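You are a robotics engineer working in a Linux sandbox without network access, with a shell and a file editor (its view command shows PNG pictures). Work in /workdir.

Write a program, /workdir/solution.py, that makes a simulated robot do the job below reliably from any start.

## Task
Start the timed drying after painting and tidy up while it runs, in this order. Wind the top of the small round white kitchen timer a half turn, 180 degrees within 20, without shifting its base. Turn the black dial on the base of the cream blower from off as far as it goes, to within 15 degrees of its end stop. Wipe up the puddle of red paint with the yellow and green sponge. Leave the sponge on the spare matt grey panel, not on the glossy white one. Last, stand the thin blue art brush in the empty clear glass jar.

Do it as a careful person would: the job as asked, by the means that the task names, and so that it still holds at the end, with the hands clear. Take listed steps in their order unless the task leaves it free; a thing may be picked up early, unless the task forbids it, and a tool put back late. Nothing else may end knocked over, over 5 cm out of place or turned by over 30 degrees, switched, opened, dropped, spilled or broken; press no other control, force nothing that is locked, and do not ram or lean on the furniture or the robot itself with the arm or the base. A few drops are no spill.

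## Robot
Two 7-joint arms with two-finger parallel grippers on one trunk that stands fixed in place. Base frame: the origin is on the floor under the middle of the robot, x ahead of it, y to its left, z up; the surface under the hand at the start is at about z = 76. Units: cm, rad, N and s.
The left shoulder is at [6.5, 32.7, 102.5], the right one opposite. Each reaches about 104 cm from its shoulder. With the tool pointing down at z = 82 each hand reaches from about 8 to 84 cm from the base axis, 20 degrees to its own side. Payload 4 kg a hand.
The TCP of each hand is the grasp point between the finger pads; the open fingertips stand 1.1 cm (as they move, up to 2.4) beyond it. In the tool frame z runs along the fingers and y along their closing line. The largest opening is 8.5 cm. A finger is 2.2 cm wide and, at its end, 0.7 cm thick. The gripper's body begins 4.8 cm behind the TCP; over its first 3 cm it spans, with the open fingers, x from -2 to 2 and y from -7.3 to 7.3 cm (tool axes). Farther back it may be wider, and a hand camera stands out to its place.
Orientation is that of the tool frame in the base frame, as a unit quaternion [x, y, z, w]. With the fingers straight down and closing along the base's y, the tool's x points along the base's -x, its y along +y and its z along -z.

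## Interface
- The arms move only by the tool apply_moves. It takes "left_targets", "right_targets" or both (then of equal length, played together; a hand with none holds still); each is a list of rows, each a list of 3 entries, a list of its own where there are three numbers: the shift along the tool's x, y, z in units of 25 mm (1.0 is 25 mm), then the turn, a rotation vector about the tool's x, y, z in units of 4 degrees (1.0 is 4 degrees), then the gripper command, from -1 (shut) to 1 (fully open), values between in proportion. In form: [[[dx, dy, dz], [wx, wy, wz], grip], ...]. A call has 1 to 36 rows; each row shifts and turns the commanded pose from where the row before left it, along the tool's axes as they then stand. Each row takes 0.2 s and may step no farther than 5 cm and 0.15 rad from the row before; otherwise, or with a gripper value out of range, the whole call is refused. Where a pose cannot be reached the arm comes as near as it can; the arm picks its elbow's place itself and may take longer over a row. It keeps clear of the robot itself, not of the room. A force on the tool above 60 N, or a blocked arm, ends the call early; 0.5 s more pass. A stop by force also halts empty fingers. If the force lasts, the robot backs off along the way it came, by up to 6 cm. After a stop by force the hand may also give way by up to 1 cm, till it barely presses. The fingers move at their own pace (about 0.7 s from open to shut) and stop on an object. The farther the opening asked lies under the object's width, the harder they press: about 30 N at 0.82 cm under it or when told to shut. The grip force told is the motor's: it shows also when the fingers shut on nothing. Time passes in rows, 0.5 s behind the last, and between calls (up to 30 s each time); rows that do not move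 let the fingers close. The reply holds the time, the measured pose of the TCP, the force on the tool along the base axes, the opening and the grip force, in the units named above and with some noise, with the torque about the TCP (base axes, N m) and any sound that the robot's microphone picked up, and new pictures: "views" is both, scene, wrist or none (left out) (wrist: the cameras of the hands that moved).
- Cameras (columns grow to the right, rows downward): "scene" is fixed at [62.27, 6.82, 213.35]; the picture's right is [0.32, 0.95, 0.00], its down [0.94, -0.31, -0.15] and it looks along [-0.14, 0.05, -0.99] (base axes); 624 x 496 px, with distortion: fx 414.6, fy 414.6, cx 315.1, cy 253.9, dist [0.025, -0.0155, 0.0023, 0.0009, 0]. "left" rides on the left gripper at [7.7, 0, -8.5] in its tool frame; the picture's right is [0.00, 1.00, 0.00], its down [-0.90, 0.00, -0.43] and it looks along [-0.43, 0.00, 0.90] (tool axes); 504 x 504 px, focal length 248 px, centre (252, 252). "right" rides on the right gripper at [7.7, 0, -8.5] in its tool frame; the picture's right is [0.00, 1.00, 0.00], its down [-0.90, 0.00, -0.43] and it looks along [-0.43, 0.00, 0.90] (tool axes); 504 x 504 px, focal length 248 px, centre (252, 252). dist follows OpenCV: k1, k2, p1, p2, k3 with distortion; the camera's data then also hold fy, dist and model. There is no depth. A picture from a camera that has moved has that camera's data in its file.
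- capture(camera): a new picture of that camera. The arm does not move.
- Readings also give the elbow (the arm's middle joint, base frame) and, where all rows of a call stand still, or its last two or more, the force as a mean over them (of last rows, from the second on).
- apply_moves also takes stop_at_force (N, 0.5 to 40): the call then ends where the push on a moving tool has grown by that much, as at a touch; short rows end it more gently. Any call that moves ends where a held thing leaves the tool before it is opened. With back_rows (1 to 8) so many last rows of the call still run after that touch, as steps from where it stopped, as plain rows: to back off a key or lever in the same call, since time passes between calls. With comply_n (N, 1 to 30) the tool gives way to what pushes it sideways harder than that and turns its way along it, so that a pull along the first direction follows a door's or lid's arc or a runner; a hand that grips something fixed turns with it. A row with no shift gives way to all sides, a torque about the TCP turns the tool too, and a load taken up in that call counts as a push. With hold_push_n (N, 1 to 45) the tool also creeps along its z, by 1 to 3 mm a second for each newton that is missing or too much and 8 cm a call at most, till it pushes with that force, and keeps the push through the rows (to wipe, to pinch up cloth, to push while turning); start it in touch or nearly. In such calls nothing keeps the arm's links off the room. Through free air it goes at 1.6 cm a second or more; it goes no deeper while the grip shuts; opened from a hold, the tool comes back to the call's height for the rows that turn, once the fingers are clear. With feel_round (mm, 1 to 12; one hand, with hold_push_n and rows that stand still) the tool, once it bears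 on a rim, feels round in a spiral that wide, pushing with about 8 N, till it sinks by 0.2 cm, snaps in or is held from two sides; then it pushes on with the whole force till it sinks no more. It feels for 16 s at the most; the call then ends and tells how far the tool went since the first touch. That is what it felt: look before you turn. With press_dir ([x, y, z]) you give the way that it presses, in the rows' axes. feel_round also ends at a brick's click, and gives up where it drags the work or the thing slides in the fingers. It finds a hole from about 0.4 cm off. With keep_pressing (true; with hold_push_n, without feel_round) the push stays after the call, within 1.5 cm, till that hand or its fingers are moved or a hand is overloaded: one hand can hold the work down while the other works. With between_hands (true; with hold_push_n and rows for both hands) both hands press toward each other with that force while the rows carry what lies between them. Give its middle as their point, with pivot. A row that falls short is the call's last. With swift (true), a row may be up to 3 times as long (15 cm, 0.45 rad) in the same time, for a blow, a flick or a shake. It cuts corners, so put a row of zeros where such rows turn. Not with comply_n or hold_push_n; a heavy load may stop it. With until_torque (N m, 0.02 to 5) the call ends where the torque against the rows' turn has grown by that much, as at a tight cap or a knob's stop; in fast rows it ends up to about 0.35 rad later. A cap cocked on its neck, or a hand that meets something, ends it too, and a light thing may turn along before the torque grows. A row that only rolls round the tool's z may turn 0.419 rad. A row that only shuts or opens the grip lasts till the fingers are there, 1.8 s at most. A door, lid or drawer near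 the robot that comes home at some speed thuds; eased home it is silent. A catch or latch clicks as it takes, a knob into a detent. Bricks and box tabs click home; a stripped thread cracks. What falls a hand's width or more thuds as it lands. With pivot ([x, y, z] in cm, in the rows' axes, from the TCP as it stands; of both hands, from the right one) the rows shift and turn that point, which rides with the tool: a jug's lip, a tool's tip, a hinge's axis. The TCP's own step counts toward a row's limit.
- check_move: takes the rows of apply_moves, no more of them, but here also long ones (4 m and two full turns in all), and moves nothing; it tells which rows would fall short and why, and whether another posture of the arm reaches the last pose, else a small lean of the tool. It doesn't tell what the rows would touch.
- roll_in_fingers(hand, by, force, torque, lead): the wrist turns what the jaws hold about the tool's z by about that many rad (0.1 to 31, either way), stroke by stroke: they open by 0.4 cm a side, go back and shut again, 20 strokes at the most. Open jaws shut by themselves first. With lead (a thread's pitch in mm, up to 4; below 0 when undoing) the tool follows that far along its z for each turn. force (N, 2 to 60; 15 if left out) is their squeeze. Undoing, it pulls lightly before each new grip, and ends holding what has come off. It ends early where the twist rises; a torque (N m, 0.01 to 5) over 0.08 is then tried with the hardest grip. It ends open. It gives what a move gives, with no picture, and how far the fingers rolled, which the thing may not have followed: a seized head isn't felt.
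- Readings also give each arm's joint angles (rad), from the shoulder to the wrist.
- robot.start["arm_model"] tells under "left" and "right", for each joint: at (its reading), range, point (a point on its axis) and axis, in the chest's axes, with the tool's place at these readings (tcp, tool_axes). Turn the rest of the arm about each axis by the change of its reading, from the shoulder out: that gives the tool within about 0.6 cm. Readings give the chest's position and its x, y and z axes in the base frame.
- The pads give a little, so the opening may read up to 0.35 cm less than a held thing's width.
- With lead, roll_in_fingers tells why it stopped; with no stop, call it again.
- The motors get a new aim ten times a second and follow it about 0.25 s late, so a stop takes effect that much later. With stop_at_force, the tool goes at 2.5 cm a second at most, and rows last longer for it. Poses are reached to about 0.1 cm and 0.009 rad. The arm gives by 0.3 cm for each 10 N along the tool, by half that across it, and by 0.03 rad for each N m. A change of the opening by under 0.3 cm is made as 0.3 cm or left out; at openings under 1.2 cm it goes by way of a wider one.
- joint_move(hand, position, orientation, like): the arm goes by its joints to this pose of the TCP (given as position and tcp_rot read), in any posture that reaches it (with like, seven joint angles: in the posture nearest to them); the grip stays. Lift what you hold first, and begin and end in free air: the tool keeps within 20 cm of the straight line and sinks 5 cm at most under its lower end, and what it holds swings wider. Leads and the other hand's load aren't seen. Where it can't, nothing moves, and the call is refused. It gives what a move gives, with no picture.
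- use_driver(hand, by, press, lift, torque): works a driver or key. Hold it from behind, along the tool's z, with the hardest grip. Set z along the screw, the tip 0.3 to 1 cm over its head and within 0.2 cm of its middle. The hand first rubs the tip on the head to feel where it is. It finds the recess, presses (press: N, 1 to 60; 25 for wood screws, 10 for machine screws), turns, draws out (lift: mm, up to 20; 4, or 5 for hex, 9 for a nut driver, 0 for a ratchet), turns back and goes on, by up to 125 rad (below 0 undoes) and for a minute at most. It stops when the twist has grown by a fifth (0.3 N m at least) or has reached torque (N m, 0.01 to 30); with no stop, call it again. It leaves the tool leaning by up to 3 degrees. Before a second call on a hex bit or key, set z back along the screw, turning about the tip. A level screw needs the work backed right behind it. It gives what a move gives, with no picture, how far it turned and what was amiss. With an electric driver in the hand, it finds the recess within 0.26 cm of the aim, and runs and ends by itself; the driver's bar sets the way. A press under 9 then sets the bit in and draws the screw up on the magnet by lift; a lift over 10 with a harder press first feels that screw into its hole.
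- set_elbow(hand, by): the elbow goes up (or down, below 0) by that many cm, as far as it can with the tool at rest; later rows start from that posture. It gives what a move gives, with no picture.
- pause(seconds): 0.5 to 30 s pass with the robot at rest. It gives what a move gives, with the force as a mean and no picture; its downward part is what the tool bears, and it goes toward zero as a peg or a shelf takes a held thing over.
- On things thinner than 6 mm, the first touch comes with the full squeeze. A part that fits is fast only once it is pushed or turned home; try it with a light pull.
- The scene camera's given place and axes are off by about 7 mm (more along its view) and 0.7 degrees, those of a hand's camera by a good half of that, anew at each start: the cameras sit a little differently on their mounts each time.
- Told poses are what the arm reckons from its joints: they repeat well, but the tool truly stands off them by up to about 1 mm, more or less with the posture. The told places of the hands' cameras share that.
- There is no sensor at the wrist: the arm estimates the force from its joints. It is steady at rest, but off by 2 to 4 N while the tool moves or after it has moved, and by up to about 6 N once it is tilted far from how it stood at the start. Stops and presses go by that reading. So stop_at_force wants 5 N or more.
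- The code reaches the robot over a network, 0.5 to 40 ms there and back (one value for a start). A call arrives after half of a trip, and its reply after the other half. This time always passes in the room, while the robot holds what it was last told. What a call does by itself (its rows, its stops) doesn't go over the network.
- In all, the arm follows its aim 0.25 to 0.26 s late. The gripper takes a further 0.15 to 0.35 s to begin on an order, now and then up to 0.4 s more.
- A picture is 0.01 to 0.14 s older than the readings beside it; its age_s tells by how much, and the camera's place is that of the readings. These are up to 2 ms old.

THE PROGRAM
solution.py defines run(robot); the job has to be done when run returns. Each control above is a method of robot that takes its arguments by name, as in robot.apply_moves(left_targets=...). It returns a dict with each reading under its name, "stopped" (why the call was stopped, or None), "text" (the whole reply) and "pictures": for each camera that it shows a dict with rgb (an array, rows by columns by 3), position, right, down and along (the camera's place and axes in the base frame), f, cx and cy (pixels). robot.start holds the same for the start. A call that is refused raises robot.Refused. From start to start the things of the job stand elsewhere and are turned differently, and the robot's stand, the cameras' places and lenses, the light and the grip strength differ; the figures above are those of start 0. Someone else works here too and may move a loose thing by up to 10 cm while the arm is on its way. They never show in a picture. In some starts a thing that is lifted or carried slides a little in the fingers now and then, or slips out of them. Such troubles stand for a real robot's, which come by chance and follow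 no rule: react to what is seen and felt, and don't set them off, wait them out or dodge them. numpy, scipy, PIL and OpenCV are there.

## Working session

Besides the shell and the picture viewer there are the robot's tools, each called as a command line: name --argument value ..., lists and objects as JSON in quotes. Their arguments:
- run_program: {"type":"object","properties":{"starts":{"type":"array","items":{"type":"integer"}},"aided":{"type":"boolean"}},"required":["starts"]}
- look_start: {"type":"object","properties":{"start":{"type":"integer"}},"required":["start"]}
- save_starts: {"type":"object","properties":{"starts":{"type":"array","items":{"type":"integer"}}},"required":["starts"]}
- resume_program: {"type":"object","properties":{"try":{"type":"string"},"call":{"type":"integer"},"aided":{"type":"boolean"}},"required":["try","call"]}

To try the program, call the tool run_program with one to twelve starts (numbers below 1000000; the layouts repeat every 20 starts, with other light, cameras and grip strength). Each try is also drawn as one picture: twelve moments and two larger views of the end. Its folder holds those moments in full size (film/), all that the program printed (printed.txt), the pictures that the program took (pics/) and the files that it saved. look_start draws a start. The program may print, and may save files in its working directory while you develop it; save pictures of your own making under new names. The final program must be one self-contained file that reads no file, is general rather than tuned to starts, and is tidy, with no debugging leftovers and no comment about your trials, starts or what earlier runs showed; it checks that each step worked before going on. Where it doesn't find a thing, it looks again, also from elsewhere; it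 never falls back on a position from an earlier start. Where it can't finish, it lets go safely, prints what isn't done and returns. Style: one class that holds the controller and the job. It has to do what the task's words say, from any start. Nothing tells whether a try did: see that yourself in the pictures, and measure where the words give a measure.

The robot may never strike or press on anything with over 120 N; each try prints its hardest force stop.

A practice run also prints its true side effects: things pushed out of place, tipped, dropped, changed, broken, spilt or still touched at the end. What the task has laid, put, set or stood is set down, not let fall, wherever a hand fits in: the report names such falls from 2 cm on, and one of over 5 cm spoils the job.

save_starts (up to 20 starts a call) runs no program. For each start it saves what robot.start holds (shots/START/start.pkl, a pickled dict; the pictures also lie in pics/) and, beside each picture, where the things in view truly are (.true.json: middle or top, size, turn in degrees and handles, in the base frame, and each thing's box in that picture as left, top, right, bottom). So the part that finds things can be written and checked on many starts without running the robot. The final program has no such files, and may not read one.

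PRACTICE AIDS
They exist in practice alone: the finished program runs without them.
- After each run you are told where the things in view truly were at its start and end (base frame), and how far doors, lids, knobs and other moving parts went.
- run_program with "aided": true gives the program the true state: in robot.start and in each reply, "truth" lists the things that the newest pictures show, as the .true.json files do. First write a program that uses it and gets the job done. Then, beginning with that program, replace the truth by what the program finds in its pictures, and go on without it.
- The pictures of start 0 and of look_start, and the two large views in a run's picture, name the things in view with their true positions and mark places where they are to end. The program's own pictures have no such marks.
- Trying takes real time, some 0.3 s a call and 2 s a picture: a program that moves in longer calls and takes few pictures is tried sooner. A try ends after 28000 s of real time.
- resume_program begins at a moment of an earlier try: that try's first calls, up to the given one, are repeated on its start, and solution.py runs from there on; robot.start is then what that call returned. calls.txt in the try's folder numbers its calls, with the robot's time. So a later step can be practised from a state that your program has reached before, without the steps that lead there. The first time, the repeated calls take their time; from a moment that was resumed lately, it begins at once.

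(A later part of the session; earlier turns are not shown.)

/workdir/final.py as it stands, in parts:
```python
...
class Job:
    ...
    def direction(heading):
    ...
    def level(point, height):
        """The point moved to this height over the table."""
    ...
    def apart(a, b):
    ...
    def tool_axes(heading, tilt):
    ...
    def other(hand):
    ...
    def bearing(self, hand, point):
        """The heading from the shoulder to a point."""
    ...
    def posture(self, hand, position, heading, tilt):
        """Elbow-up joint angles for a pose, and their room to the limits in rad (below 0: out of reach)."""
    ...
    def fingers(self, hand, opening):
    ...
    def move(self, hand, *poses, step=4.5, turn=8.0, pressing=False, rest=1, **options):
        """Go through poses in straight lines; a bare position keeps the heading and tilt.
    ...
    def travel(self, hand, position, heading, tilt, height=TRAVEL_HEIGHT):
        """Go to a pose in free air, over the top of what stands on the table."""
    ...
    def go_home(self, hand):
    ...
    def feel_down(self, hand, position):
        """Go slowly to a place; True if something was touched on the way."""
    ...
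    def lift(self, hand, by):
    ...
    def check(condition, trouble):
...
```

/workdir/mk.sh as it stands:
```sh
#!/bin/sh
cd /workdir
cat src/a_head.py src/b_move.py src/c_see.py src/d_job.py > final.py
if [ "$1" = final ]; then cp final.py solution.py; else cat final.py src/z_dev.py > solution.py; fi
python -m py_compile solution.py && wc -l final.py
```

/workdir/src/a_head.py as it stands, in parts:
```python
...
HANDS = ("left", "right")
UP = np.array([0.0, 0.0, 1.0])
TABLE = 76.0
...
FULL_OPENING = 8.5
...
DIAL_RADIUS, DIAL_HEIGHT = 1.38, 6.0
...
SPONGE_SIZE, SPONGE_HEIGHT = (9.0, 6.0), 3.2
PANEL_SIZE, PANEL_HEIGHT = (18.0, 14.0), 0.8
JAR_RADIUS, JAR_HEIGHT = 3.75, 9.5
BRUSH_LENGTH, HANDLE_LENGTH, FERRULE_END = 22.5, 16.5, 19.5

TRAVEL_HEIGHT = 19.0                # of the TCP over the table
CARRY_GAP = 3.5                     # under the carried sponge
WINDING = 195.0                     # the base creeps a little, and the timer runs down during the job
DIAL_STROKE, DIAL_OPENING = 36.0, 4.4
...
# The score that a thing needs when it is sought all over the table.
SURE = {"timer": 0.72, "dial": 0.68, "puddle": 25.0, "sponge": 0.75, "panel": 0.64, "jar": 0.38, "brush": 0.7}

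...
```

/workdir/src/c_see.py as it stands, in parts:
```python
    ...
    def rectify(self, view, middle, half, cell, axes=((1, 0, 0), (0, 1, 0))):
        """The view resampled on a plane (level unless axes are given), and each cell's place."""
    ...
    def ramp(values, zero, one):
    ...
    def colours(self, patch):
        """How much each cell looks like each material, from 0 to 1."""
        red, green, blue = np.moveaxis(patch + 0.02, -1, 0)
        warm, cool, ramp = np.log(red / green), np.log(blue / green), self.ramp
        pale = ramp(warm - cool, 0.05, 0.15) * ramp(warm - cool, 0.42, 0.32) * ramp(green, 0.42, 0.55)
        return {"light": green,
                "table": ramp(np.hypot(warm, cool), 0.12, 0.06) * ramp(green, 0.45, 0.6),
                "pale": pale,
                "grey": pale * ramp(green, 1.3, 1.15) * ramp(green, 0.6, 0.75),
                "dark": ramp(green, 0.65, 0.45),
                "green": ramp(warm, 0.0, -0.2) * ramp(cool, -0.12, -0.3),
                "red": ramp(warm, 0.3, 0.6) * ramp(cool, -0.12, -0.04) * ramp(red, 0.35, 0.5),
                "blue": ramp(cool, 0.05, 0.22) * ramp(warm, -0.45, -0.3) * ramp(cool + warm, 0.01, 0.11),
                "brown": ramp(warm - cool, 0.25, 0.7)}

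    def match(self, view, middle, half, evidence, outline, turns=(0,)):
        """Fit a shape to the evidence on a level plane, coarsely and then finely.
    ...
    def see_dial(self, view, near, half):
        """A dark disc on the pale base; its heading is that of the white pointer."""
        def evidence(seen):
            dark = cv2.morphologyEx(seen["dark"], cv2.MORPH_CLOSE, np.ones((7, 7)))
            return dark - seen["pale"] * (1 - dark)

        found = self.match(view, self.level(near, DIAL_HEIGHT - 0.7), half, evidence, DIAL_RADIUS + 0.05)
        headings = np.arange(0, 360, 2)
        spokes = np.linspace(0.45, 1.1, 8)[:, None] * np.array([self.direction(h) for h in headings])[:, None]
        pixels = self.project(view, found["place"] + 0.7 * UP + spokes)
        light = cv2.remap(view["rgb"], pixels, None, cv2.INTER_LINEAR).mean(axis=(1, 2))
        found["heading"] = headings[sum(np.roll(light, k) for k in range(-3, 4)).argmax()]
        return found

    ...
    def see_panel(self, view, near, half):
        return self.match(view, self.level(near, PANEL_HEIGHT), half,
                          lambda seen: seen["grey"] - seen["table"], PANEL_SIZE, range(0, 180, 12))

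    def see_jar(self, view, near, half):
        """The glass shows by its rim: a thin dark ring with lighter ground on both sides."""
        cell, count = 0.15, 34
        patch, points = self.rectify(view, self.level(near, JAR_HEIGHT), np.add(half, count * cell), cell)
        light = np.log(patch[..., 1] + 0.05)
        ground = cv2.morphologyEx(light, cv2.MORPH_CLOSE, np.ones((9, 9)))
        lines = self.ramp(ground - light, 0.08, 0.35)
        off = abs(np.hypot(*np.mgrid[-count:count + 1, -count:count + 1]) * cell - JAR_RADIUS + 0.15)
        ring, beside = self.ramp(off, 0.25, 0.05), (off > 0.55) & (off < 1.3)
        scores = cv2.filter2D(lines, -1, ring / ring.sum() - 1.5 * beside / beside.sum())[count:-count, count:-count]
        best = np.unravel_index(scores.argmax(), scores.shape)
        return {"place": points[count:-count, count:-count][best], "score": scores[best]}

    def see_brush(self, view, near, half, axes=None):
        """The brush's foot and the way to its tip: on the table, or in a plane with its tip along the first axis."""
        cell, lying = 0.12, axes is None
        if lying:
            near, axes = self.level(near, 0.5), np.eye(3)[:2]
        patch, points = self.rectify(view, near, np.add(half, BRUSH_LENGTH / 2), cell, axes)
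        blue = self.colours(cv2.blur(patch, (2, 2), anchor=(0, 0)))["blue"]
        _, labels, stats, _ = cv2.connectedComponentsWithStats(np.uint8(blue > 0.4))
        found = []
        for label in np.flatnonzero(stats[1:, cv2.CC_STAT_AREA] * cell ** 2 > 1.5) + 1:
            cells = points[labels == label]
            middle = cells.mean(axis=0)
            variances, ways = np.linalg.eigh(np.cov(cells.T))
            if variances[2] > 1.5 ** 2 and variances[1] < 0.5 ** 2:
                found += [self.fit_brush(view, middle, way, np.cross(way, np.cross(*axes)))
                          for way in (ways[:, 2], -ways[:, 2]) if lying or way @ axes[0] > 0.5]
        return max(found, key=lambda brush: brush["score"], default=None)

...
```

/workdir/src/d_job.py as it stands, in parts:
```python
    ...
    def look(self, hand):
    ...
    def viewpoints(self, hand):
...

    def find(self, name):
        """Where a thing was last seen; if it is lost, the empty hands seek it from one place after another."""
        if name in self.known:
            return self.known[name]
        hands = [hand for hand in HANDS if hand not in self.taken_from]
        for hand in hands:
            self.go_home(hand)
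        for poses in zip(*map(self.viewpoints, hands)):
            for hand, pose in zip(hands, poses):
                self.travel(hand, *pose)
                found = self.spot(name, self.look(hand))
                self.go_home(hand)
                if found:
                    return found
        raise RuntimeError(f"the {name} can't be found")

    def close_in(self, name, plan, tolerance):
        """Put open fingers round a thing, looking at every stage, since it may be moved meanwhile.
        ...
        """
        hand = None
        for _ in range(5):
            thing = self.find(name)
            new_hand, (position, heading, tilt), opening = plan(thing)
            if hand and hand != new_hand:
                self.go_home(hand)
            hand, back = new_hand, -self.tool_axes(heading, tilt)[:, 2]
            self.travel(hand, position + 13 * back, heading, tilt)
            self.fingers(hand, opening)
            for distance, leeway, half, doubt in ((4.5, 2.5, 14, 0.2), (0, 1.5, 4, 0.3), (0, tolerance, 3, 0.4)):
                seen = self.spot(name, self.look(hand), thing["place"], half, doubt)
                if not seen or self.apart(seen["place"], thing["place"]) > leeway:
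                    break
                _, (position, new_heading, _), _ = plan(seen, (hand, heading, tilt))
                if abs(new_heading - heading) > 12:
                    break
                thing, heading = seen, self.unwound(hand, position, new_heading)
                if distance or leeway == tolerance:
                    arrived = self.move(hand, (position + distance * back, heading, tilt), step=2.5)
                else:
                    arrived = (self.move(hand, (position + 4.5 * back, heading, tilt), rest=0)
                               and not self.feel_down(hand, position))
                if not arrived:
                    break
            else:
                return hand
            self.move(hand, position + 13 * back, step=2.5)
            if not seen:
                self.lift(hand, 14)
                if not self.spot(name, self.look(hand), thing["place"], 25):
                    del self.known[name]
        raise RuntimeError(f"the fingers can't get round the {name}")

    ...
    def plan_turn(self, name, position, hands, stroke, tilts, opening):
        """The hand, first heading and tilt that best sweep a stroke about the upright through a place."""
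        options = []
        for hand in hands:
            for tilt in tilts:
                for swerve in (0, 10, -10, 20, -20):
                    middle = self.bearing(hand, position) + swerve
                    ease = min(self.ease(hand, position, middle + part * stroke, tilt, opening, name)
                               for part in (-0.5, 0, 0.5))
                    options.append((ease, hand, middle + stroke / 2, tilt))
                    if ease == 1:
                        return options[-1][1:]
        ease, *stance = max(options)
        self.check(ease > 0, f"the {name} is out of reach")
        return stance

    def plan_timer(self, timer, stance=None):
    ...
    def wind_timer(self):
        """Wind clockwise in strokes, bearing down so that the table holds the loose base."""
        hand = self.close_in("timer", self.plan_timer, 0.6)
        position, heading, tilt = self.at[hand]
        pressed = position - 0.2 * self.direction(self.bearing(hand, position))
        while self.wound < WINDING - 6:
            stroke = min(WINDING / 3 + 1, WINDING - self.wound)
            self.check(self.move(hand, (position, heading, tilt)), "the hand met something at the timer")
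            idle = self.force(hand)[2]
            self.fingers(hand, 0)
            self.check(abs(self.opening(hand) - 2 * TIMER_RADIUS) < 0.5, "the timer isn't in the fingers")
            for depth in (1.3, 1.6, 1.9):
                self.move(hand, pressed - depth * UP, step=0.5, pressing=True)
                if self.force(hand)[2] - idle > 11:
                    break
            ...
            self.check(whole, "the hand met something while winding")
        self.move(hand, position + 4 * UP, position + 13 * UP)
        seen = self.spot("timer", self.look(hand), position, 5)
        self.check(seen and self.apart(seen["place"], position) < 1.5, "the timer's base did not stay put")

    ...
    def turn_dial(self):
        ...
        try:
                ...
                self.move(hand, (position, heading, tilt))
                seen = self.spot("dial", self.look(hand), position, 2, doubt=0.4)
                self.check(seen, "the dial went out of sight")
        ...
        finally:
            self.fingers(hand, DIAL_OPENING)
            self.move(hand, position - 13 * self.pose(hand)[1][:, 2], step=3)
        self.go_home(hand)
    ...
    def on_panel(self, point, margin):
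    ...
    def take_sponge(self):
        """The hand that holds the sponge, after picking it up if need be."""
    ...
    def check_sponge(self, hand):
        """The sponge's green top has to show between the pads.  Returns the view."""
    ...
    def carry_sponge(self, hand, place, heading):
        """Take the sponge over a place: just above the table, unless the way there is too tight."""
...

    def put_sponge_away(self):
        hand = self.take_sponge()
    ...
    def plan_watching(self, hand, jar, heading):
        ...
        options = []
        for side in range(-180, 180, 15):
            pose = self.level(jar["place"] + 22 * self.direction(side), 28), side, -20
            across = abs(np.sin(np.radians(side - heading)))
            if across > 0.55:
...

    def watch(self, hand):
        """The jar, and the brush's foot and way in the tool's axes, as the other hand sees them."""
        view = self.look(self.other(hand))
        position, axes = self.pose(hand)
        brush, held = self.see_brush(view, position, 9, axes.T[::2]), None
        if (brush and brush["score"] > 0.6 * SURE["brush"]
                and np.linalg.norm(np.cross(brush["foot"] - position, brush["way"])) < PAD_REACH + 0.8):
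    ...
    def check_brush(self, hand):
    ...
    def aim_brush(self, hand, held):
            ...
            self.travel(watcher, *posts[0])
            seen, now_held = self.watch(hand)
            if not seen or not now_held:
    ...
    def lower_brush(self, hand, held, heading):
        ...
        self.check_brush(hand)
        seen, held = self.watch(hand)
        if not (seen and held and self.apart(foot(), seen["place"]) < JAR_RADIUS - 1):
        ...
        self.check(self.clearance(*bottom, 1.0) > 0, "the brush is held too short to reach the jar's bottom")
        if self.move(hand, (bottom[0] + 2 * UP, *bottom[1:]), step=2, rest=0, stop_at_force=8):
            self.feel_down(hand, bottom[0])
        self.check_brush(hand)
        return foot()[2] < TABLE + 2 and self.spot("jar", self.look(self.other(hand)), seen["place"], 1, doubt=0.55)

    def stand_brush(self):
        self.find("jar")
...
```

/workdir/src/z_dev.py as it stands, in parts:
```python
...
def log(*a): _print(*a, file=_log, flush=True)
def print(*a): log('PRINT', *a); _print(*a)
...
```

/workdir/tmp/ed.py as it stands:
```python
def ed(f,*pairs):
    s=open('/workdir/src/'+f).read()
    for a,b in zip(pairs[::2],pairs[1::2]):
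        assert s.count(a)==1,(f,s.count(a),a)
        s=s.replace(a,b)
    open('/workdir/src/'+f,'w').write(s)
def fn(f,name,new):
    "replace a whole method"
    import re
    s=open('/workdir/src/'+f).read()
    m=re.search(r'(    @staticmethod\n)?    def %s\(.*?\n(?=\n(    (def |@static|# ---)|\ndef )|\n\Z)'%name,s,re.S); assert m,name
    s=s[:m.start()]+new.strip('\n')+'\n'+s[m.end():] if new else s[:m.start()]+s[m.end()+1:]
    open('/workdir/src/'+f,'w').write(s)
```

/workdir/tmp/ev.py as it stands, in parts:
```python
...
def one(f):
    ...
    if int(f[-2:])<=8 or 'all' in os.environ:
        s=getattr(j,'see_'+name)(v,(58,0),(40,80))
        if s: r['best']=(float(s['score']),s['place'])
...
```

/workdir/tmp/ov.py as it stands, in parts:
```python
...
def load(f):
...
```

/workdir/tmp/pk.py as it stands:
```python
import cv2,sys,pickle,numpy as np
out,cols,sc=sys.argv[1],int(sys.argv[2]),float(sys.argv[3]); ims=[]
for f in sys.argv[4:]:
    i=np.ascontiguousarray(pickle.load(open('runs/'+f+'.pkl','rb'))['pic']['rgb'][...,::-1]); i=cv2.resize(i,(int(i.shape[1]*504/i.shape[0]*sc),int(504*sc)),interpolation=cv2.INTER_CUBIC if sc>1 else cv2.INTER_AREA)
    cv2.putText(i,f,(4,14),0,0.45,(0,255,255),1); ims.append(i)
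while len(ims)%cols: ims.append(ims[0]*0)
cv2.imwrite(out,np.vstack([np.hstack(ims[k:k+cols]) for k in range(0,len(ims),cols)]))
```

View /workdir/tmp/v.png

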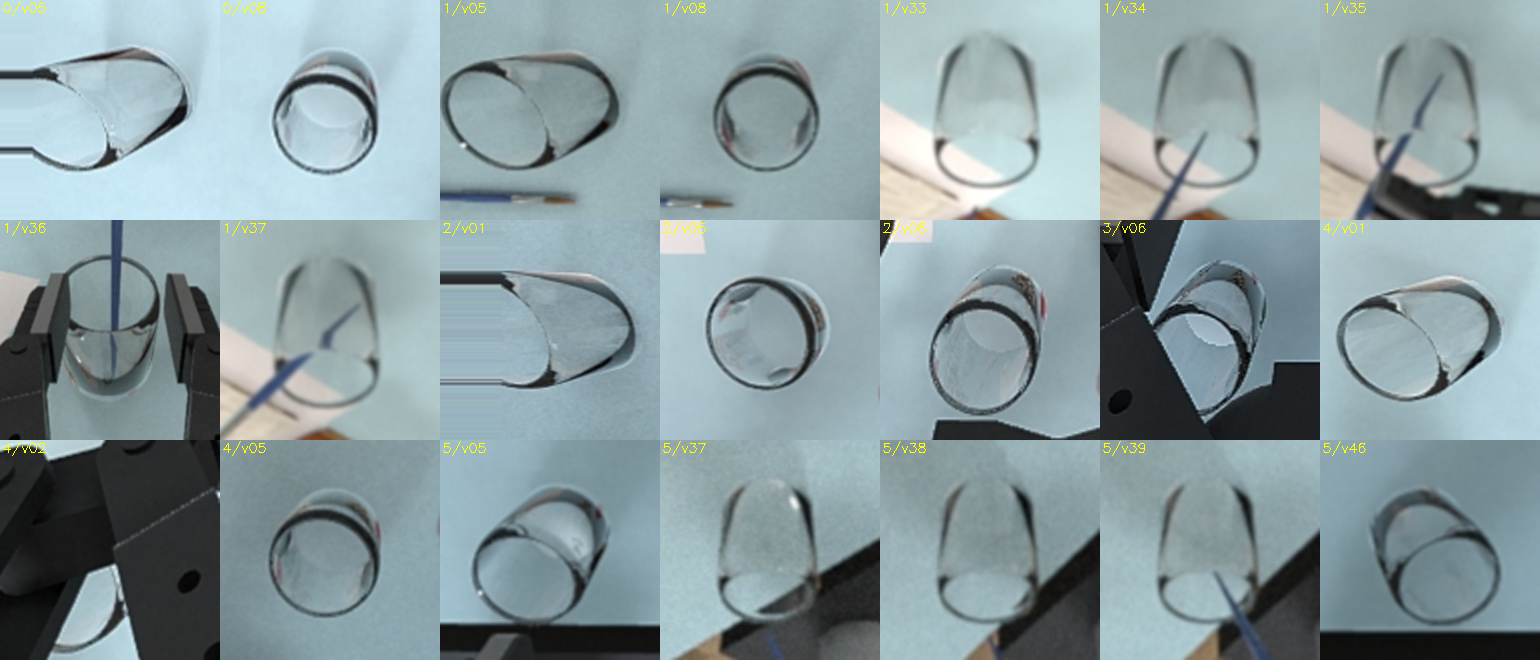

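```bash
cd /workdir && cat > tmp/e.py <<'E'
import sys; sys.path.insert(0,'tmp')
from ed import *
ed('c_see.py','"dark": ramp(green, 0.65, 0.45)','"dark": ramp(green, 0.56, 0.4)',
'''        def evidence(seen):
            dark = cv2.morphologyEx(seen["dark"], cv2.MORPH_CLOSE, np.ones((7, 7)))
            return dark - seen["pale"] * (1 - dark)

        found = self.match(view, self.level(near, DIAL_HEIGHT - 0.7), half, evidence, DIAL_RADIUS + 0.05)
''','''        found = self.match(view, self.level(near, DIAL_HEIGHT - 0.7), half,
                           lambda seen: seen["dark"] - seen["pale"], DIAL_RADIUS + 0.05)
''','lambda seen: seen["grey"] - seen["table"]','lambda seen: 2 * seen["grey"] - 1')
fn('c_see.py','see_jar','''
    def see_jar(self, view, near, half):
        """The glass shows by thin dark lines: its rim and, seen from aslant, its two sides."""
        cell, count = 0.15, 34
        margin = 60
        patch, points = self.rectify(view, self.level(near, JAR_HEIGHT), np.add(half, margin * cell), cell)
        light = np.log(patch[..., 1] + 0.05)
        lines = self.ramp(cv2.morphologyEx(light, cv2.MORPH_BLACKHAT, np.ones((9, 9))), 0.08, 0.35)
        off = abs(np.hypot(*np.mgrid[-count:count + 1, -count:count + 1]) * cell - JAR_RADIUS + 0.15)
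        ring, beside = self.ramp(off, 0.25, 0.05), (off > 0.55) & (off < 1.3)
        rims = cv2.filter2D(lines, -1, ring / ring.sum() - 1.5 * beside / beside.sum())[margin:-margin, margin:-margin]
        best = np.argsort(rims, axis=None)[-3000:]
        places, camera = points[margin:-margin, margin:-margin].reshape(-1, 3)[best], view["position"]
        across = np.cross(places - camera, UP)
        across /= np.linalg.norm(across, axis=1, keepdims=True) + 1e-6

        def side(out):
            edge = (places + out * across)[:, None] - np.linspace(1, 6.5, 12)[:, None] * UP - camera
            cells = (camera + edge * (places[0, 2] - camera[2]) / edge[..., 2:] - points[0, 0]) / cell
            return cv2.remap(lines, np.float32(cells[..., 1::-1]), None, cv2.INTER_LINEAR).mean(axis=1)

        sides = [side(sign * (JAR_RADIUS - 0.3)) - side(sign * (JAR_RADIUS + 0.9)) - side(sign * 1.5) for sign in (1, -1)]
        self.dbg = rims.ravel()[best], sides
        scores = rims.ravel()[best] + 0.5 * np.minimum(*sides).clip(0)
        return {"place": places[scores.argmax()], "score": scores.max()}
''')
E
python tmp/e.py; ./mk.sh; sed -i 's/(v,(58,0),(40,80))/(v,*(((70,0),(32,80)) if name=="dial" else ((52,0),(32,80))))/' tmp/ev.py; for n in panel dial jar; do echo $n; MIN=0.2 python tmp/ev.py $n '010_start[1235]/v[0-4]?' '010_start[04]/v[01]?'| cut -c1-420; done
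python - <<'E'
import json,glob
for s in range(20):
    o={}
    for f in glob.glob(f'/workdir/shots/{s}/pics/*.true.json'):
        d=json.load(open(f)); d=d if isinstance(d,list) else d.get('things',d)
        for t in d:
            if t['name'] in('bare panel','rinsing jar','art brush','sponge','dial'): o[t['name']]=[round(x) for x in (t.get('centre') or t.get('top'))[:2]]+([round(t.get('yaw',0))] if t['name']=='art brush' else [])
    print(s,*[f'{k.split()[-1]} {o[k]}' for k in sorted(o)])
E
```

```text
1025 final.py
panel
010_start0 01:0.87 04:0.85 | FALSE 0.64 v05 [56. 33.]
010_start1 01:0.85 02:0.35(e3.7) 04:0.83 05:0.49(e4.6) 09:0.26(e2.3) 21:0.66(e2.8) 27:0.58 28:0.47(e0.9) 29:0.50 36:0.35(e5.8) | FALSE 0.67 v08 [59. 41.]
010_start2 01:0.87 02:0.21(e3.7) 04:0.86 05:0.55(e3.8) 09:0.60(e2.2) 36:0.43(e3.8) | FALSE 0.66 v05 [56. 32.]
010_start3 01:0.87 02:0.79(e1.8) 04:0.86 05:0.75(e0.9) | FALSE 0.54 v08 [59. 36.]
010_start4 01:0.88 02:0.22(e1.0) 04:0.86 09:0.59(e3.3) 12:0.33(e1.8) | FALSE 0.66 v05 [55. 30.]
010_start5 01:0.87(e1.0) 02:0.20(e2.3) 04:0.86 31:0.71 32:0.49(e1.0) 33:0.51 | FALSE 0.62 v08 [59. 35.]
dial
010_start0 02:0.80 03:0.77 06:0.82 07:0.81 09:0.85 10:0.43 11:0.27(e0.8) 12:0.86 13:0.84 14:0.88 15:0.62 16:0.63 17:0.63 18:0.68 19:0.64 | FALSE 0.40 v08 [57. 45.]
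010_start1 02:0.77 03:0.70 06:0.81 07:0.81 09:0.46 12:0.25(e1.3) 13:0.85 14:0.87 15:0.63 16:0.65 17:0.62 18:0.68 19:0.64 33:0.40 34:0.40 35:0.41 36:0.70(e2.3) 37:0.41 | FALSE 0.49 v08 [42. 12.]
010_start2 02:0.81 03:0.75 06:0.82 07:0.80 12:0.21(e3.3) 13:0.86 14:0.90 15:0.63 16:0.83 17:0.85 18:0.88 19:0.66 20:0.77 21:0.85 22:0.88 23:0.67 24:0.79 25:0.84 26:0.88 27:0.66 28:0.78 29:0.85 30:0.88 31:0.69 32:0.65 33:0.70 34:0.68 35:0.67 | FALSE 0.44 v08 [41. 11.]
010_start3 02:0.79(e0.8) 03:0.75(e0.8) 06:0.83 07:0.79 | FALSE 0.40 v08 [57. 46.]
010_start4 02:0.82 03:0.81 06:0.81 07:0.80 13:0.86 14:0.89 15:0.56 16:0.84 17:0.86 18:0.90 19:0.57 | FALSE 0.41 v04 [ 59. -51.]
010_start5 02:0.79 03:0.76 06:0.81 07:0.81 09:0.27(e3.0) 10:0.22(e3.3) 12:0.81 13:0.85 14:0.88 15:0.63 16:0.76 17:0.87 18:0.89 19:0.61 20:0.64 21:0.66 22:0.61 23:0.63 | FALSE 0.40 v08 [57. 46.]
jar
010_start0 05:0.66(e1.0) 08:1.08 | FALSE 0.32 v02 [ 59. -21.]
010_start1 05:0.84 08:0.82 30:0.54 33:0.67(e0.8) 34:0.61(e0.8) 35:0.35(e0.8) 36:0.40 37:0.48(e0.8) | FALSE 0.37 v02 [ 60. -15.]
010_start2 01:0.33 05:0.87(e0.8) 06:1.10 08:0.95 36:0.87 | FALSE 0.31 v04 [ 53. -41.]
010_start3 05:1.02 06:0.66 08:1.07 | FALSE 0.35 v04 [ 53. -41.]
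010_start4 01:0.83 02:0.27 05:1.05 06:0.72 08:0.88 | FALSE 0.31 v02 [60. -4.]
010_start5 01:0.49 05:0.77 08:0.92 24:0.86 37:0.44(e0.8) 38:0.52(e0.9) 39:0.52(e0.9) 40:0.45(e1.0) 41:0.55(e0.9) 42:0.51(e0.9) 43:0.45(e0.8) 44:0.53(e0.9) 45:0.52(e0.9) 46:0.95 | FALSE 0.39 v02 [ 60. -21.]
0 brush [45, 61, 112] panel [28, -43] dial [77, 6] jar [37, 40] sponge [39, -14]
1 brush [31, 51, -91] panel [32, -34] dial [72, 18] jar [40, 36] sponge [36, -6]
2 brush [41, 64, -33] panel [30, -33] dial [70, -8] jar [45, 18] sponge [33, -8]
3 brush [33, 36, -22] panel [33, -26] dial [71, -6] jar [41, 23] sponge [25, 10]
4 brush [29, 43, 165] panel [36, -38] dial [69, -12] jar [38, 14] sponge [36, -16]
5 brush [43, 60, 77] panel [35, -43] dial [76, -7] jar [31, 23] sponge [37, -10]
6 brush [34, 46, 148] panel [34, -30] dial [71, 16] jar [41, 20] sponge [25, 1]
7 brush [40, 57, 133] panel [31, -28] dial [69, 22] jar [26, 9] sponge [39, -2]
8 brush [41, 32, -102] panel [35, -39] dial [58, 15] jar [43, 15] sponge [39, -12]
9 brush [42, 59, 144] panel [37, -33] dial [70, -7] jar [39, 22] sponge [26, 0]
10 brush [35, 20, -147] panel [34, -46] dial [57, 10] jar [42, 38] sponge [46, -24]
11 brush [42, 62, 142] panel [31, -34] dial [60, 23] jar [24, 36] sponge [32, -6]
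12 brush [32, 44, -109] panel [35, -37] dial [72, -4] jar [46, 16] sponge [25, 1]
13 brush [46, 65, 67] panel [36, -32] dial [80, 5] jar [35, 17] sponge [31, -12]
14 brush [28, 52, -84] panel [34, -40] dial [75, -1] jar [44, 20] sponge [40, -13]
15 brush [38, 43, 86] panel [33, -37] dial [77, 4] jar [27, 12] sponge [26, -12]
16 brush [45, 25, -104] panel [34, -31] dial [74, -8] jar [28, 36] sponge [24, 6]
17 brush [26, 57, -102] panel [35, -36] dial [63, 20] jar [34, 38] sponge [28, -4]
18 brush [38, 46, 175] panel [34, -31] dial [71, -8] jar [33, 32] sponge [33, -7]
19 brush [35, 55, -131] panel [38, -25] dial [56, 17] jar [29, 34] sponge [28, -7]
```

```bash
cd /workdir && python tmp/pk.py tmp/m.png 3 1.0 010_start5/v37 010_start5/v40 010_start5/v55; tmp/L 010_start5 'STEP stand' | tail -22
```

```text
 t=328.0 r n=12 p=[ 42.09 -36.08 111.89] h=0.1 t=-0.3 F=[0.7, 0.2, -0.1] w=8.53 g=0.1 
 t=328.9 l n=2 p=[ 29.44 19.42 103.34] h=-119.9 t=68.2 F=[-1.5, 5.3, -1.1] w=0.92 g=26.8 
 t=332.1 r n=13 p=[ 36.89 1.17 104.18] h=-74.8 t=-20.4 F=[2.1, -1.0, -1.1] w=8.53 g=0.1 
 LOOK v52 right  
 SPOT jar v52 [31.45 22.05] s=0.45 h=0 err [ 0.35 -0.95]
 WATCH (array([-14.74, 0. , 2.17]), array([ 1., -0., -0.])) ('err', array([ 0.08, 0.02, -0.51]))
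 t=335.6 l n=6 p=[29.69 18.95 97.93] h=-120.3 t=67.9 F=[-2.8, 2.7, 1.2] w=0.92 g=27.0 {'stop_at_force': 8} 
 LOOK v53 right  
 SPOT jar v53 [31.45 22.05] s=0.40 h=0 err [ 0.35 -0.95]
 WATCH (array([-14.52, 0. , 2.15]), array([ 1. , -0. , -0.01])) ('err', array([ 0.06, 0.06, -0.27]))
 t=338.4 l n=3 p=[30.57 20.59 92.86] h=-119.7 t=67.6 F=[-3.7, 3.0, 0.6] w=0.92 g=26.2 {'stop_at_force': 8} 
 t=340.1 l n=6 p=[30.63 20.51 90.85] h=-120.1 t=67.3 F=[-2.9, 4.6, 0.9] w=0.92 g=26.2 {'stop_at_force': 6} 
 LOOK v54 right  
 SPOT jar v54 [31.3 22.05] s=0.27 h=0 err [ 0.2 -0.95]
 t=341.2 l n=1 p=[30.63 20.51 90.86] h=-120.1 t=67.3 F=[-2.8, 4.6, 1.0] w=4.0 g=0.1 
 t=343.1 l n=7 p=[35.25 28.46 94.72] h=-120.2 t=67.6 F=[-3.4, 2.7, 0.9] w=4.0 g=0.1 
 LOOK v55 left  
 INMOUTH True
 LOOK v56 right  
 INMOUTH True
END stand_brush True 343.1 cpu 3.6 wound 195.0 dialled 108.0
PRINT All done.
```

View /workdir/tmp/m.png

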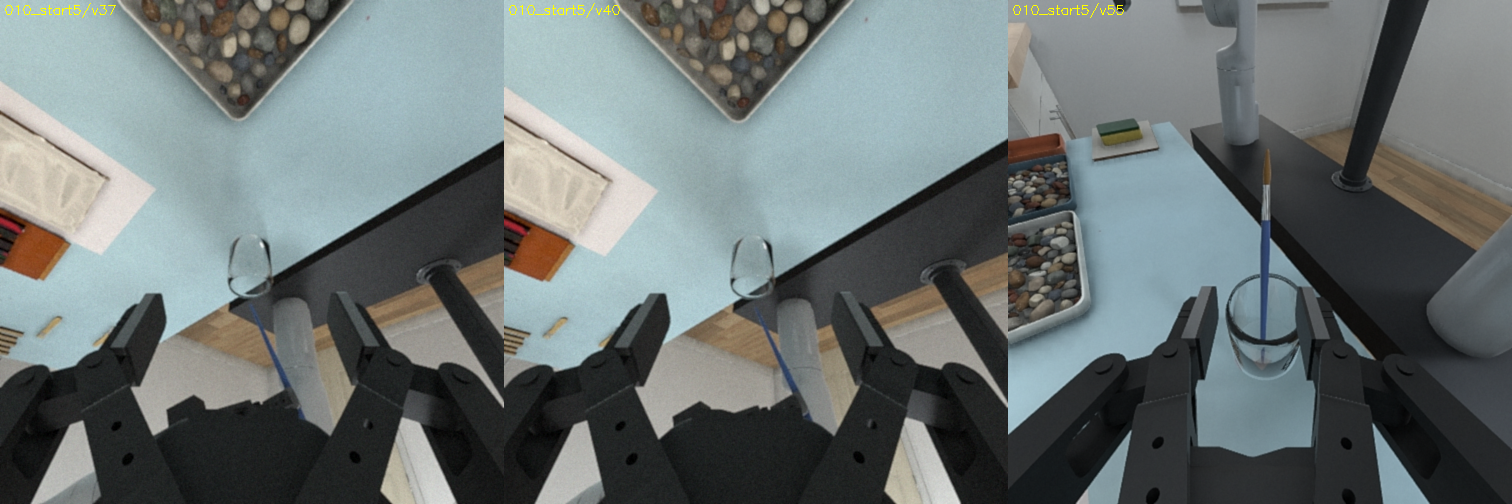

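```bash
cd /workdir && cat > tmp/e.py <<'E'
import sys; sys.path.insert(0,'tmp')
from ed import *
ed('a_head.py','"panel": 0.64, "jar": 0.38','"panel": 0.74, "jar": 0.6',
'TRAVEL_HEIGHT = 19.0                # of the TCP over the table\n','TRAVEL_HEIGHT = 19.0                # of the TCP over the table\nSTAND_OFF = 13.0                    # of the TCP from a grasp, for the first look\n')
ed('c_see.py','lambda seen: 2 * seen["grey"] - 1','lambda seen: seen["grey"] + seen["pale"] - 1',
'''        self.dbg = rims.ravel()[best], sides
''','',
'''        cell, count = 0.15, 34
        margin = 60
        patch, points = self.rectify(view, self.level(near, JAR_HEIGHT), np.add''','''        cell, count, margin = 0.15, 34, 60
        patch, points = self.rectify(view, self.level(near, JAR_HEIGHT - 0.6), np.add''',
'np.linspace(1, 6.5, 12)','np.linspace(0.5, 6, 12)')
fn('c_see.py','see_brush','''
    def see_brush(self, view, near, half, axes=None, foot=None):
        """The brush's foot and the way to its tip.

        It lies on the table, or is held in the plane of two axes with its tip along the first
        and its foot near the given one.
        """
        cell, lying = 0.12, axes is None
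        if lying:
            near, axes = self.level(near, 0.5), np.eye(3)[:2]
        patch, points = self.rectify(view, near, np.add(half, BRUSH_LENGTH / 2), cell, axes)
        blue = self.colours(cv2.blur(patch, (2, 2), anchor=(0, 0)))["blue"]
        _, labels, stats, _ = cv2.connectedComponentsWithStats(np.uint8(blue > 0.4))
        found = []
        for label in np.flatnonzero(stats[1:, cv2.CC_STAT_AREA] * cell ** 2 > 1.5) + 1:
            cells = points[labels == label]
            middle = cells.mean(axis=0)
            variances, ways = np.linalg.eigh(np.cov(cells.T))
            if variances[2] > 1.5 ** 2 and variances[1] < 0.5 ** 2:
                found += [self.fit_brush(view, middle, way, np.cross(way, np.cross(*axes)), foot)
                          for way in (ways[:, 2], -ways[:, 2]) if lying or way @ axes[0] > 0.5]
        return max(found, key=lambda brush: brush["score"], default=None)
''')
fn('c_see.py','fit_brush','''
    def fit_brush(self, view, middle, way, across, foot):
        """Slide the brush's colours along a line: blue handle, bare ferrule, brown bristles."""
        cell = 0.1
        patch, points = self.rectify(view, middle, (24, 0.3), cell, (way, across))
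        seen = self.colours(patch)
        blue, brown = seen["blue"].max(axis=1), seen["brown"].max(axis=1)
        at = np.arange(-2, BRUSH_LENGTH + 1, cell)
        handle, bristles = (at > 0) & (at < HANDLE_LENGTH), (at > FERRULE_END) & (at < BRUSH_LENGTH)
        ferrule = (at > HANDLE_LENGTH) & (at < FERRULE_END)
        scores = np.correlate(blue, np.where(handle, 1, -1) / handle.sum())
        feet = points[:len(scores), 3] - at[0] * way
        if foot is None:
            scores += np.correlate(brown, (bristles * 0.5 - ferrule * 0.25) / bristles.sum())
        else:
            scores -= 0.015 * abs((feet - foot) @ way)
        foot = feet[scores.argmax()]
        return {"place": foot + way * BRUSH_LENGTH / 2, "foot": foot, "way": way, "score": scores.max(),
                "heading": np.degrees(np.arctan2(way[1], way[0]))}
''')
fn('d_job.py','spot','''
    def spot(self, name, view, near=None, half=None):
        """Seek a thing in a view, round a place or all over the table, and remember where it is.

        Less evidence will do for a thing that is just where it is expected.
        """
        middle, reach = (near, half) if half else ((70 if name == "dial" else 52, 0), (32, 80))
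        found = getattr(self, "see_" + name)(view, middle, reach)
        if not found:
            return None
        doubt = 0 if not half else 0.45 if self.apart(found["place"], near) < 2 else 0.2
        if found["score"] < SURE[name] * (1 - doubt):
            return None
        self.known[name] = found
        return found
''')
fn('d_job.py','find','''
    def find(self, name):
        """Where a thing was last seen; if it is lost, the empty hands seek it from one place after another."""
        if name in self.known:
            return self.known[name]
        hands = [hand for hand in HANDS if hand not in self.taken_from]
        for poses in (slice(0, 1), slice(1, None)):
            for hand in hands:
                for pose in self.viewpoints(hand)[poses]:
                    self.travel(hand, *pose)
                    if self.spot(name, self.look(hand)):
                        break
                self.go_home(hand)
                if name in self.known:
                    return self.known[name]
        raise RuntimeError(f"the {name} can't be found")
''')
ed('d_job.py',
'''            for distance, leeway, half, doubt in ((4.5, 2.5, 14, 0.2), (0, 1.5, 4, 0.3), (0, tolerance, 3, 0.4)):
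                seen = self.spot(name, self.look(hand), thing["place"], half, doubt)
''','''            for distance, leeway, half in ((4.5, 2.5, 14), (0, 1.5, 4), (0, tolerance, 2)):
                seen = self.spot(name, self.look(hand), thing["place"], half)
''',
'self.travel(hand, position + 13 * back, heading, tilt)','self.travel(hand, position + STAND_OFF * back, heading, tilt)',
'self.move(hand, position + 13 * back, step=2.5)','self.move(hand, position + STAND_OFF * back, step=2.5)',
'''                    ease = min(self.ease(hand, position, middle + part * stroke, tilt, opening, name)
                               for part in (-0.5, 0, 0.5))
                    options.append((ease, hand, middle + stroke / 2, tilt))
''','''                    first = middle + stroke / 2
                    above = self.level(position - STAND_OFF * self.tool_axes(first, tilt)[:, 2], TRAVEL_HEIGHT)
                    ease = min(self.ease(hand, place, heading, tilt, opening, name) for place, heading in
                               ((above, first), (position, first), (position, middle), (position, first - stroke)))
                    options.append((ease, hand, first, tilt))
''',
'''        self.move(hand, position + 4 * UP, position + 13 * UP)
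''','''        self.move(hand, position + 4 * UP, position - STAND_OFF * self.pose(hand)[1][:, 2])
''',
'self.look(hand), position, 2, doubt=0.4)','self.look(hand), position, 1.5)',
'position - 13 * self.pose(hand)[1][:, 2], step=3','position - STAND_OFF * self.pose(hand)[1][:, 2], step=3',
'''        for side in range(-180, 180, 15):
            pose = self.level(jar["place"] + 22 * self.direction(side), 28), side, -20
''','''        for side in range(-180, 180, 15):
            pose = self.level(jar["place"] + 19 * self.direction(side), 30), side, -28
''',
'''    def watch(self, hand):''','''    def watch(self, hand, held):''',
'''        brush, held = self.see_brush(view, position, 9, axes.T[::2]), None
''','''        brush, held = self.see_brush(view, position, 9, axes.T[::2], position + axes @ held[0]), None
''',
'''brush["score"] > 0.6 * SURE["brush"]''','''brush["score"] > 0.5 * SURE["brush"]''',
'seen, now_held = self.watch(hand)','seen, now_held = self.watch(hand, held)',
'seen, held = self.watch(hand)','seen, held = self.watch(hand, held)',
'''        if self.move(hand, (bottom[0] + 2 * UP, *bottom[1:]), step=2, rest=0, stop_at_force=8):
            self.feel_down(hand, bottom[0])
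        self.check_brush(hand)
        return foot()[2] < TABLE + 2 and self.spot("jar", self.look(self.other(hand)), seen["place"], 1, doubt=0.55)
''','''        self.move(hand, (bottom[0] + 2 * UP, *bottom[1:]), step=2, rest=0, stop_at_force=8)
        self.feel_down(hand, bottom[0])
        self.check_brush(hand)
        still_there = self.see_jar(self.look(self.other(hand)), seen["place"], 0.6)["score"] > 0.35 * seen["score"]
        return still_there and foot()[2] < TABLE + 3.5
''')
fn('d_job.py','put_sponge_away','''
    def plan_putting(self, hand, panel):
        """The heading, the place short of the panel from which the camera sees past the sponge, and the place on it."""
        options = []
        for outward in (0, 1, 2):
            place = panel["place"] + outward * self.direction(self.bearing(hand, panel["place"]))
            place = self.level(place, SPONGE_HEIGHT + PANEL_HEIGHT - 0.2)
            for heading in range(-90, 91, 30):
                short = self.level(place - 7 * self.direction(heading), SPONGE_HEIGHT + CARRY_GAP)
                ease = min(self.ease(hand, point, heading, 0, SPONGE_SIZE[1]) for point in (short, place))
                cost = outward / 10 + abs(heading - self.at[hand][1]) / 1000 - min(ease, 0.5)
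                options.append((cost, heading, short, place))
        return min(options, key=lambda option: option[0])[1:]

    def put_sponge_away(self):
        hand = self.take_sponge()
        for _ in range(4):
            panel = self.find("panel")
            heading, short, _ = self.plan_putting(hand, panel)
            seen = self.spot("panel", self.carry_sponge(hand, short, heading), panel["place"], 12)
            if not seen:
                self.lift(hand, 14)
                seen = self.spot("panel", self.check_sponge(hand), panel["place"], 20)
            if not seen:
                del self.known["panel"]
            elif self.apart(seen["place"], panel["place"]) < 2:
                break
        else:
            raise RuntimeError("the panel can't be made out")
        heading, _, place = self.plan_putting(hand, seen)
        self.carry_sponge(hand, place, heading)
        self.feel_down(hand, place)
        self.fingers(hand, FULL_OPENING)
        del self.taken_from[hand], self.known["sponge"]
        self.lift(hand, 16)
        view = self.look(hand)
        self.spot("panel", view, seen["place"], 14)
        self.spot("sponge", view, place, 14)
        self.check(self.on_panel(self.find("sponge")["place"], 3.5), "the sponge isn't on the panel")
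        self.go_home(hand)
''')
ed('z_dev.py','''    def watch(self, hand):
        r = super().watch(hand);''','''    def watch(self, hand, held):
        r = super().watch(hand, held);''')
E
python tmp/e.py; ./mk.sh; for n in panel jar; do echo $n; MIN=0.3 python tmp/ev.py $n '010_start[1235]/v[0-4]?' '010_start[04]/v[01]?'| cut -c1-420; done
cat > tmp/t6.py <<'E'
import sys; sys.path.insert(0,'tmp')
from ov import *
j,v,d,T=load('010_start1/v01')
for p in ([25.95,-27.7,82.75],[24.75,-33.5,82.7],[24.76,-33.55,86.3],[28,-33,79.8],[30,-33,79.8]): print(p,j.posture('right',np.array(p),0,0))
print(j.posture('right',np.array([70.5,-6.7,95.5]),54,0))
j.at={'right':(0,-60,0)}
for p in ([28,-43],[30,-33],[31,-28],[28,-33],[38,-25]): print(p,j.plan_putting('right',{'place':j.level(p,.8)}))
for p in ([71,-6],[80,5],[77,6],[56,17],[69,-12],[74,-8],[72,18],[75,-1]): print(p,j.plan_timer({'place':np.array(p)}))
E
python tmp/t6.py
```

```text
1054 final.py
panel
010_start0 01:0.85 04:0.84 | FALSE 0.70 v05 [56. 33.]
010_start1 01:0.84 02:0.37(e3.7) 04:0.83 05:0.49(e4.4) 09:0.35(e2.0) 21:0.66(e2.9) 27:0.59 28:0.48(e0.9) 29:0.53 | FALSE 0.70 v08 [59. 41.]
010_start2 01:0.86 04:0.86 05:0.56(e3.7) 09:0.62(e2.2) 36:0.43(e3.8) | FALSE 0.72 v05 [56. 32.]
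010_start3 01:0.87 02:0.79(e1.7) 04:0.86 05:0.75(e0.9) | FALSE 0.64 v08 [58. 36.]
010_start4 01:0.87 04:0.86 09:0.60(e3.3) 12:0.34(e1.9) | FALSE 0.70 v08 [58. 30.]
010_start5 01:0.86(e1.1) 04:0.85 31:0.71 32:0.50(e1.0) 33:0.53 | FALSE 0.68 v08 [58. 35.]
jar
010_start0 05:0.67 08:1.19 | FALSE 0.32 v02 [ 59. -22.]
010_start1 05:0.92 08:0.85 30:0.63 33:0.76 34:0.70 35:0.42 36:0.63 37:0.56 | FALSE 0.44 v02 [ 60. -15.]
010_start2 01:0.35 05:0.95 06:1.24 08:1.15 36:1.16 | FALSE 0.31 v04 [ 53. -41.]
010_start3 05:1.19 06:0.71 08:1.19 | FALSE 0.38 v04 [ 53. -41.]
010_start4 01:0.92 05:1.16 06:0.78 08:0.93 | FALSE 0.28 v04 [ 41. -69.]
010_start5 01:0.46(e1.5) 05:0.88 08:1.02 24:0.93 37:0.40 38:0.54 39:0.54 40:0.42 41:0.56 42:0.53 43:0.43 44:0.55 45:0.52 46:1.06 | FALSE 0.39 v02 [ 60. -21.]
[25.95, -27.7, 82.75] (array([ 0.26,  0.24,  0.  ,  2.53, -0.  ,  0.34, -0.25]), -0.051365637222448274)
[24.75, -33.5, 82.7] (array([-0.06,  0.21, -0.03,  2.53,  0.02,  0.32,  0.01]), -0.15447951538536012)
[24.76, -33.55, 86.3] (array([-0.04,  0.07, -0.01,  2.53,  0.  ,  0.53,  0.03]), -0.02640850733509114)
[28, -33, 79.8] (array([-0.01,  0.38, -0.01,  2.53,  0.01,  0.2 , -0.  ]), -0.05341162203261286)
[30, -33, 79.8] (array([-0.01,  0.4 , -0.  ,  2.5 ,  0.  ,  0.25,  0.  ]), 0.03397670361769212)
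(array([ 0.39,  1.24,  0.02,  0.03, -0.02,  1.91,  0.56]), -0.04306039308911712)
[28, -43] (60, array([ 26.33, -49.86,  82.7 ]), array([ 29.83, -43.8 ,  79.8 ]))
[30, -33] (-90, array([ 32.  , -25.96,  82.7 ]), array([ 32.  , -32.96,  79.8 ]))
[31, -28] (-60, array([ 27.5 , -21.94,  82.7 ]), array([ 31. , -28. ,  79.8]))
[28, -33] (-90, array([ 30.  , -25.96,  82.7 ]), array([ 30.  , -32.96,  79.8 ]))
[38, -25] (-60, array([ 34.5 , -18.94,  82.7 ]), array([ 38. , -25. ,  79.8]))
[71, -6] ('right', (array([71. , -6. , 82.2]), np.float64(55.49524773108522), 12), 8.5)
[80, 5] ('left', (array([80. ,  5. , 82.2]), np.float64(11.520506256048137), 22), 8.5)
[77, 6] ('left', (array([77. ,  6. , 82.2]), np.float64(11.415157875494607), 12), 8.5)
[56, 17] ('left', (array([56. , 17. , 82.2]), np.float64(14.351786798828318), 0), 8.5)
[69, -12] ('right', (array([ 69. , -12. ,  82.2]), np.float64(51.39577375873894), 0), 8.5)
[74, -8] ('right', (array([74. , -8. , 82.2]), np.float64(53.10976507086815), 12), 8.5)
[72, 18] ('left', (array([72. , 18. , 82.2]), np.float64(19.356068737478548), 0), 8.5)
[75, -1] ('right', (array([75. , -1. , 82.2]), np.float64(57.78644875341946), 12), 8.5)
```

```bash
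cd /workdir && cat > tmp/t5.py <<'E'
import sys; sys.path.insert(0,'tmp')
from ov import *
def st(j,v,c,h):
    p,_=j.rectify(v,np.array(c),h,0.2); p=p[p[...,1]>0.3]+0.02
    if len(p)<50: return ''
    return 'g %s wc %s'%(np.percentile(p[:,1],[10,50,90]),np.percentile(np.log(p[:,0]/p[:,2]),[10,50,90]))
for s in range(6):
  for n in '01 04 05 08'.split():
    j,v,d,T=load(f'010_start{s}/v{n}')
    if n<'05': print(s,n,'panel',st(j,v,T['bare panel']['top'],4.5))
    elif 'glued panel' in T:
        c=np.array(T['glued panel']['centre']); print(s,n,'   glued',st(j,v,c,4),'paper',st(j,v,c+[-12,-3,-.4],(2,5)))
E
python tmp/t5.py;  python tmp/pk.py tmp/m.png 3 1.0 010_start0/v05 010_start2/v05 010_start1/v08
```

```text
0 01 panel g [0.99 1.01 1.02] wc [0.21 0.21 0.22]
0 04 panel g [0.92 0.94 0.96] wc [0.22 0.22 0.23]
1 01 panel g [1.04 1.05 1.06] wc [0.21 0.21 0.22]Traceback (most recent call last):
  File "/workdir/tmp/t5.py", line 10, in <module>
    if n<'05': print(s,n,'panel',st(j,v,T['bare panel']['top'],4.5))
                                        ~~~~~~~~~~~~~~~^^^^^^^
KeyError: 'top'
```

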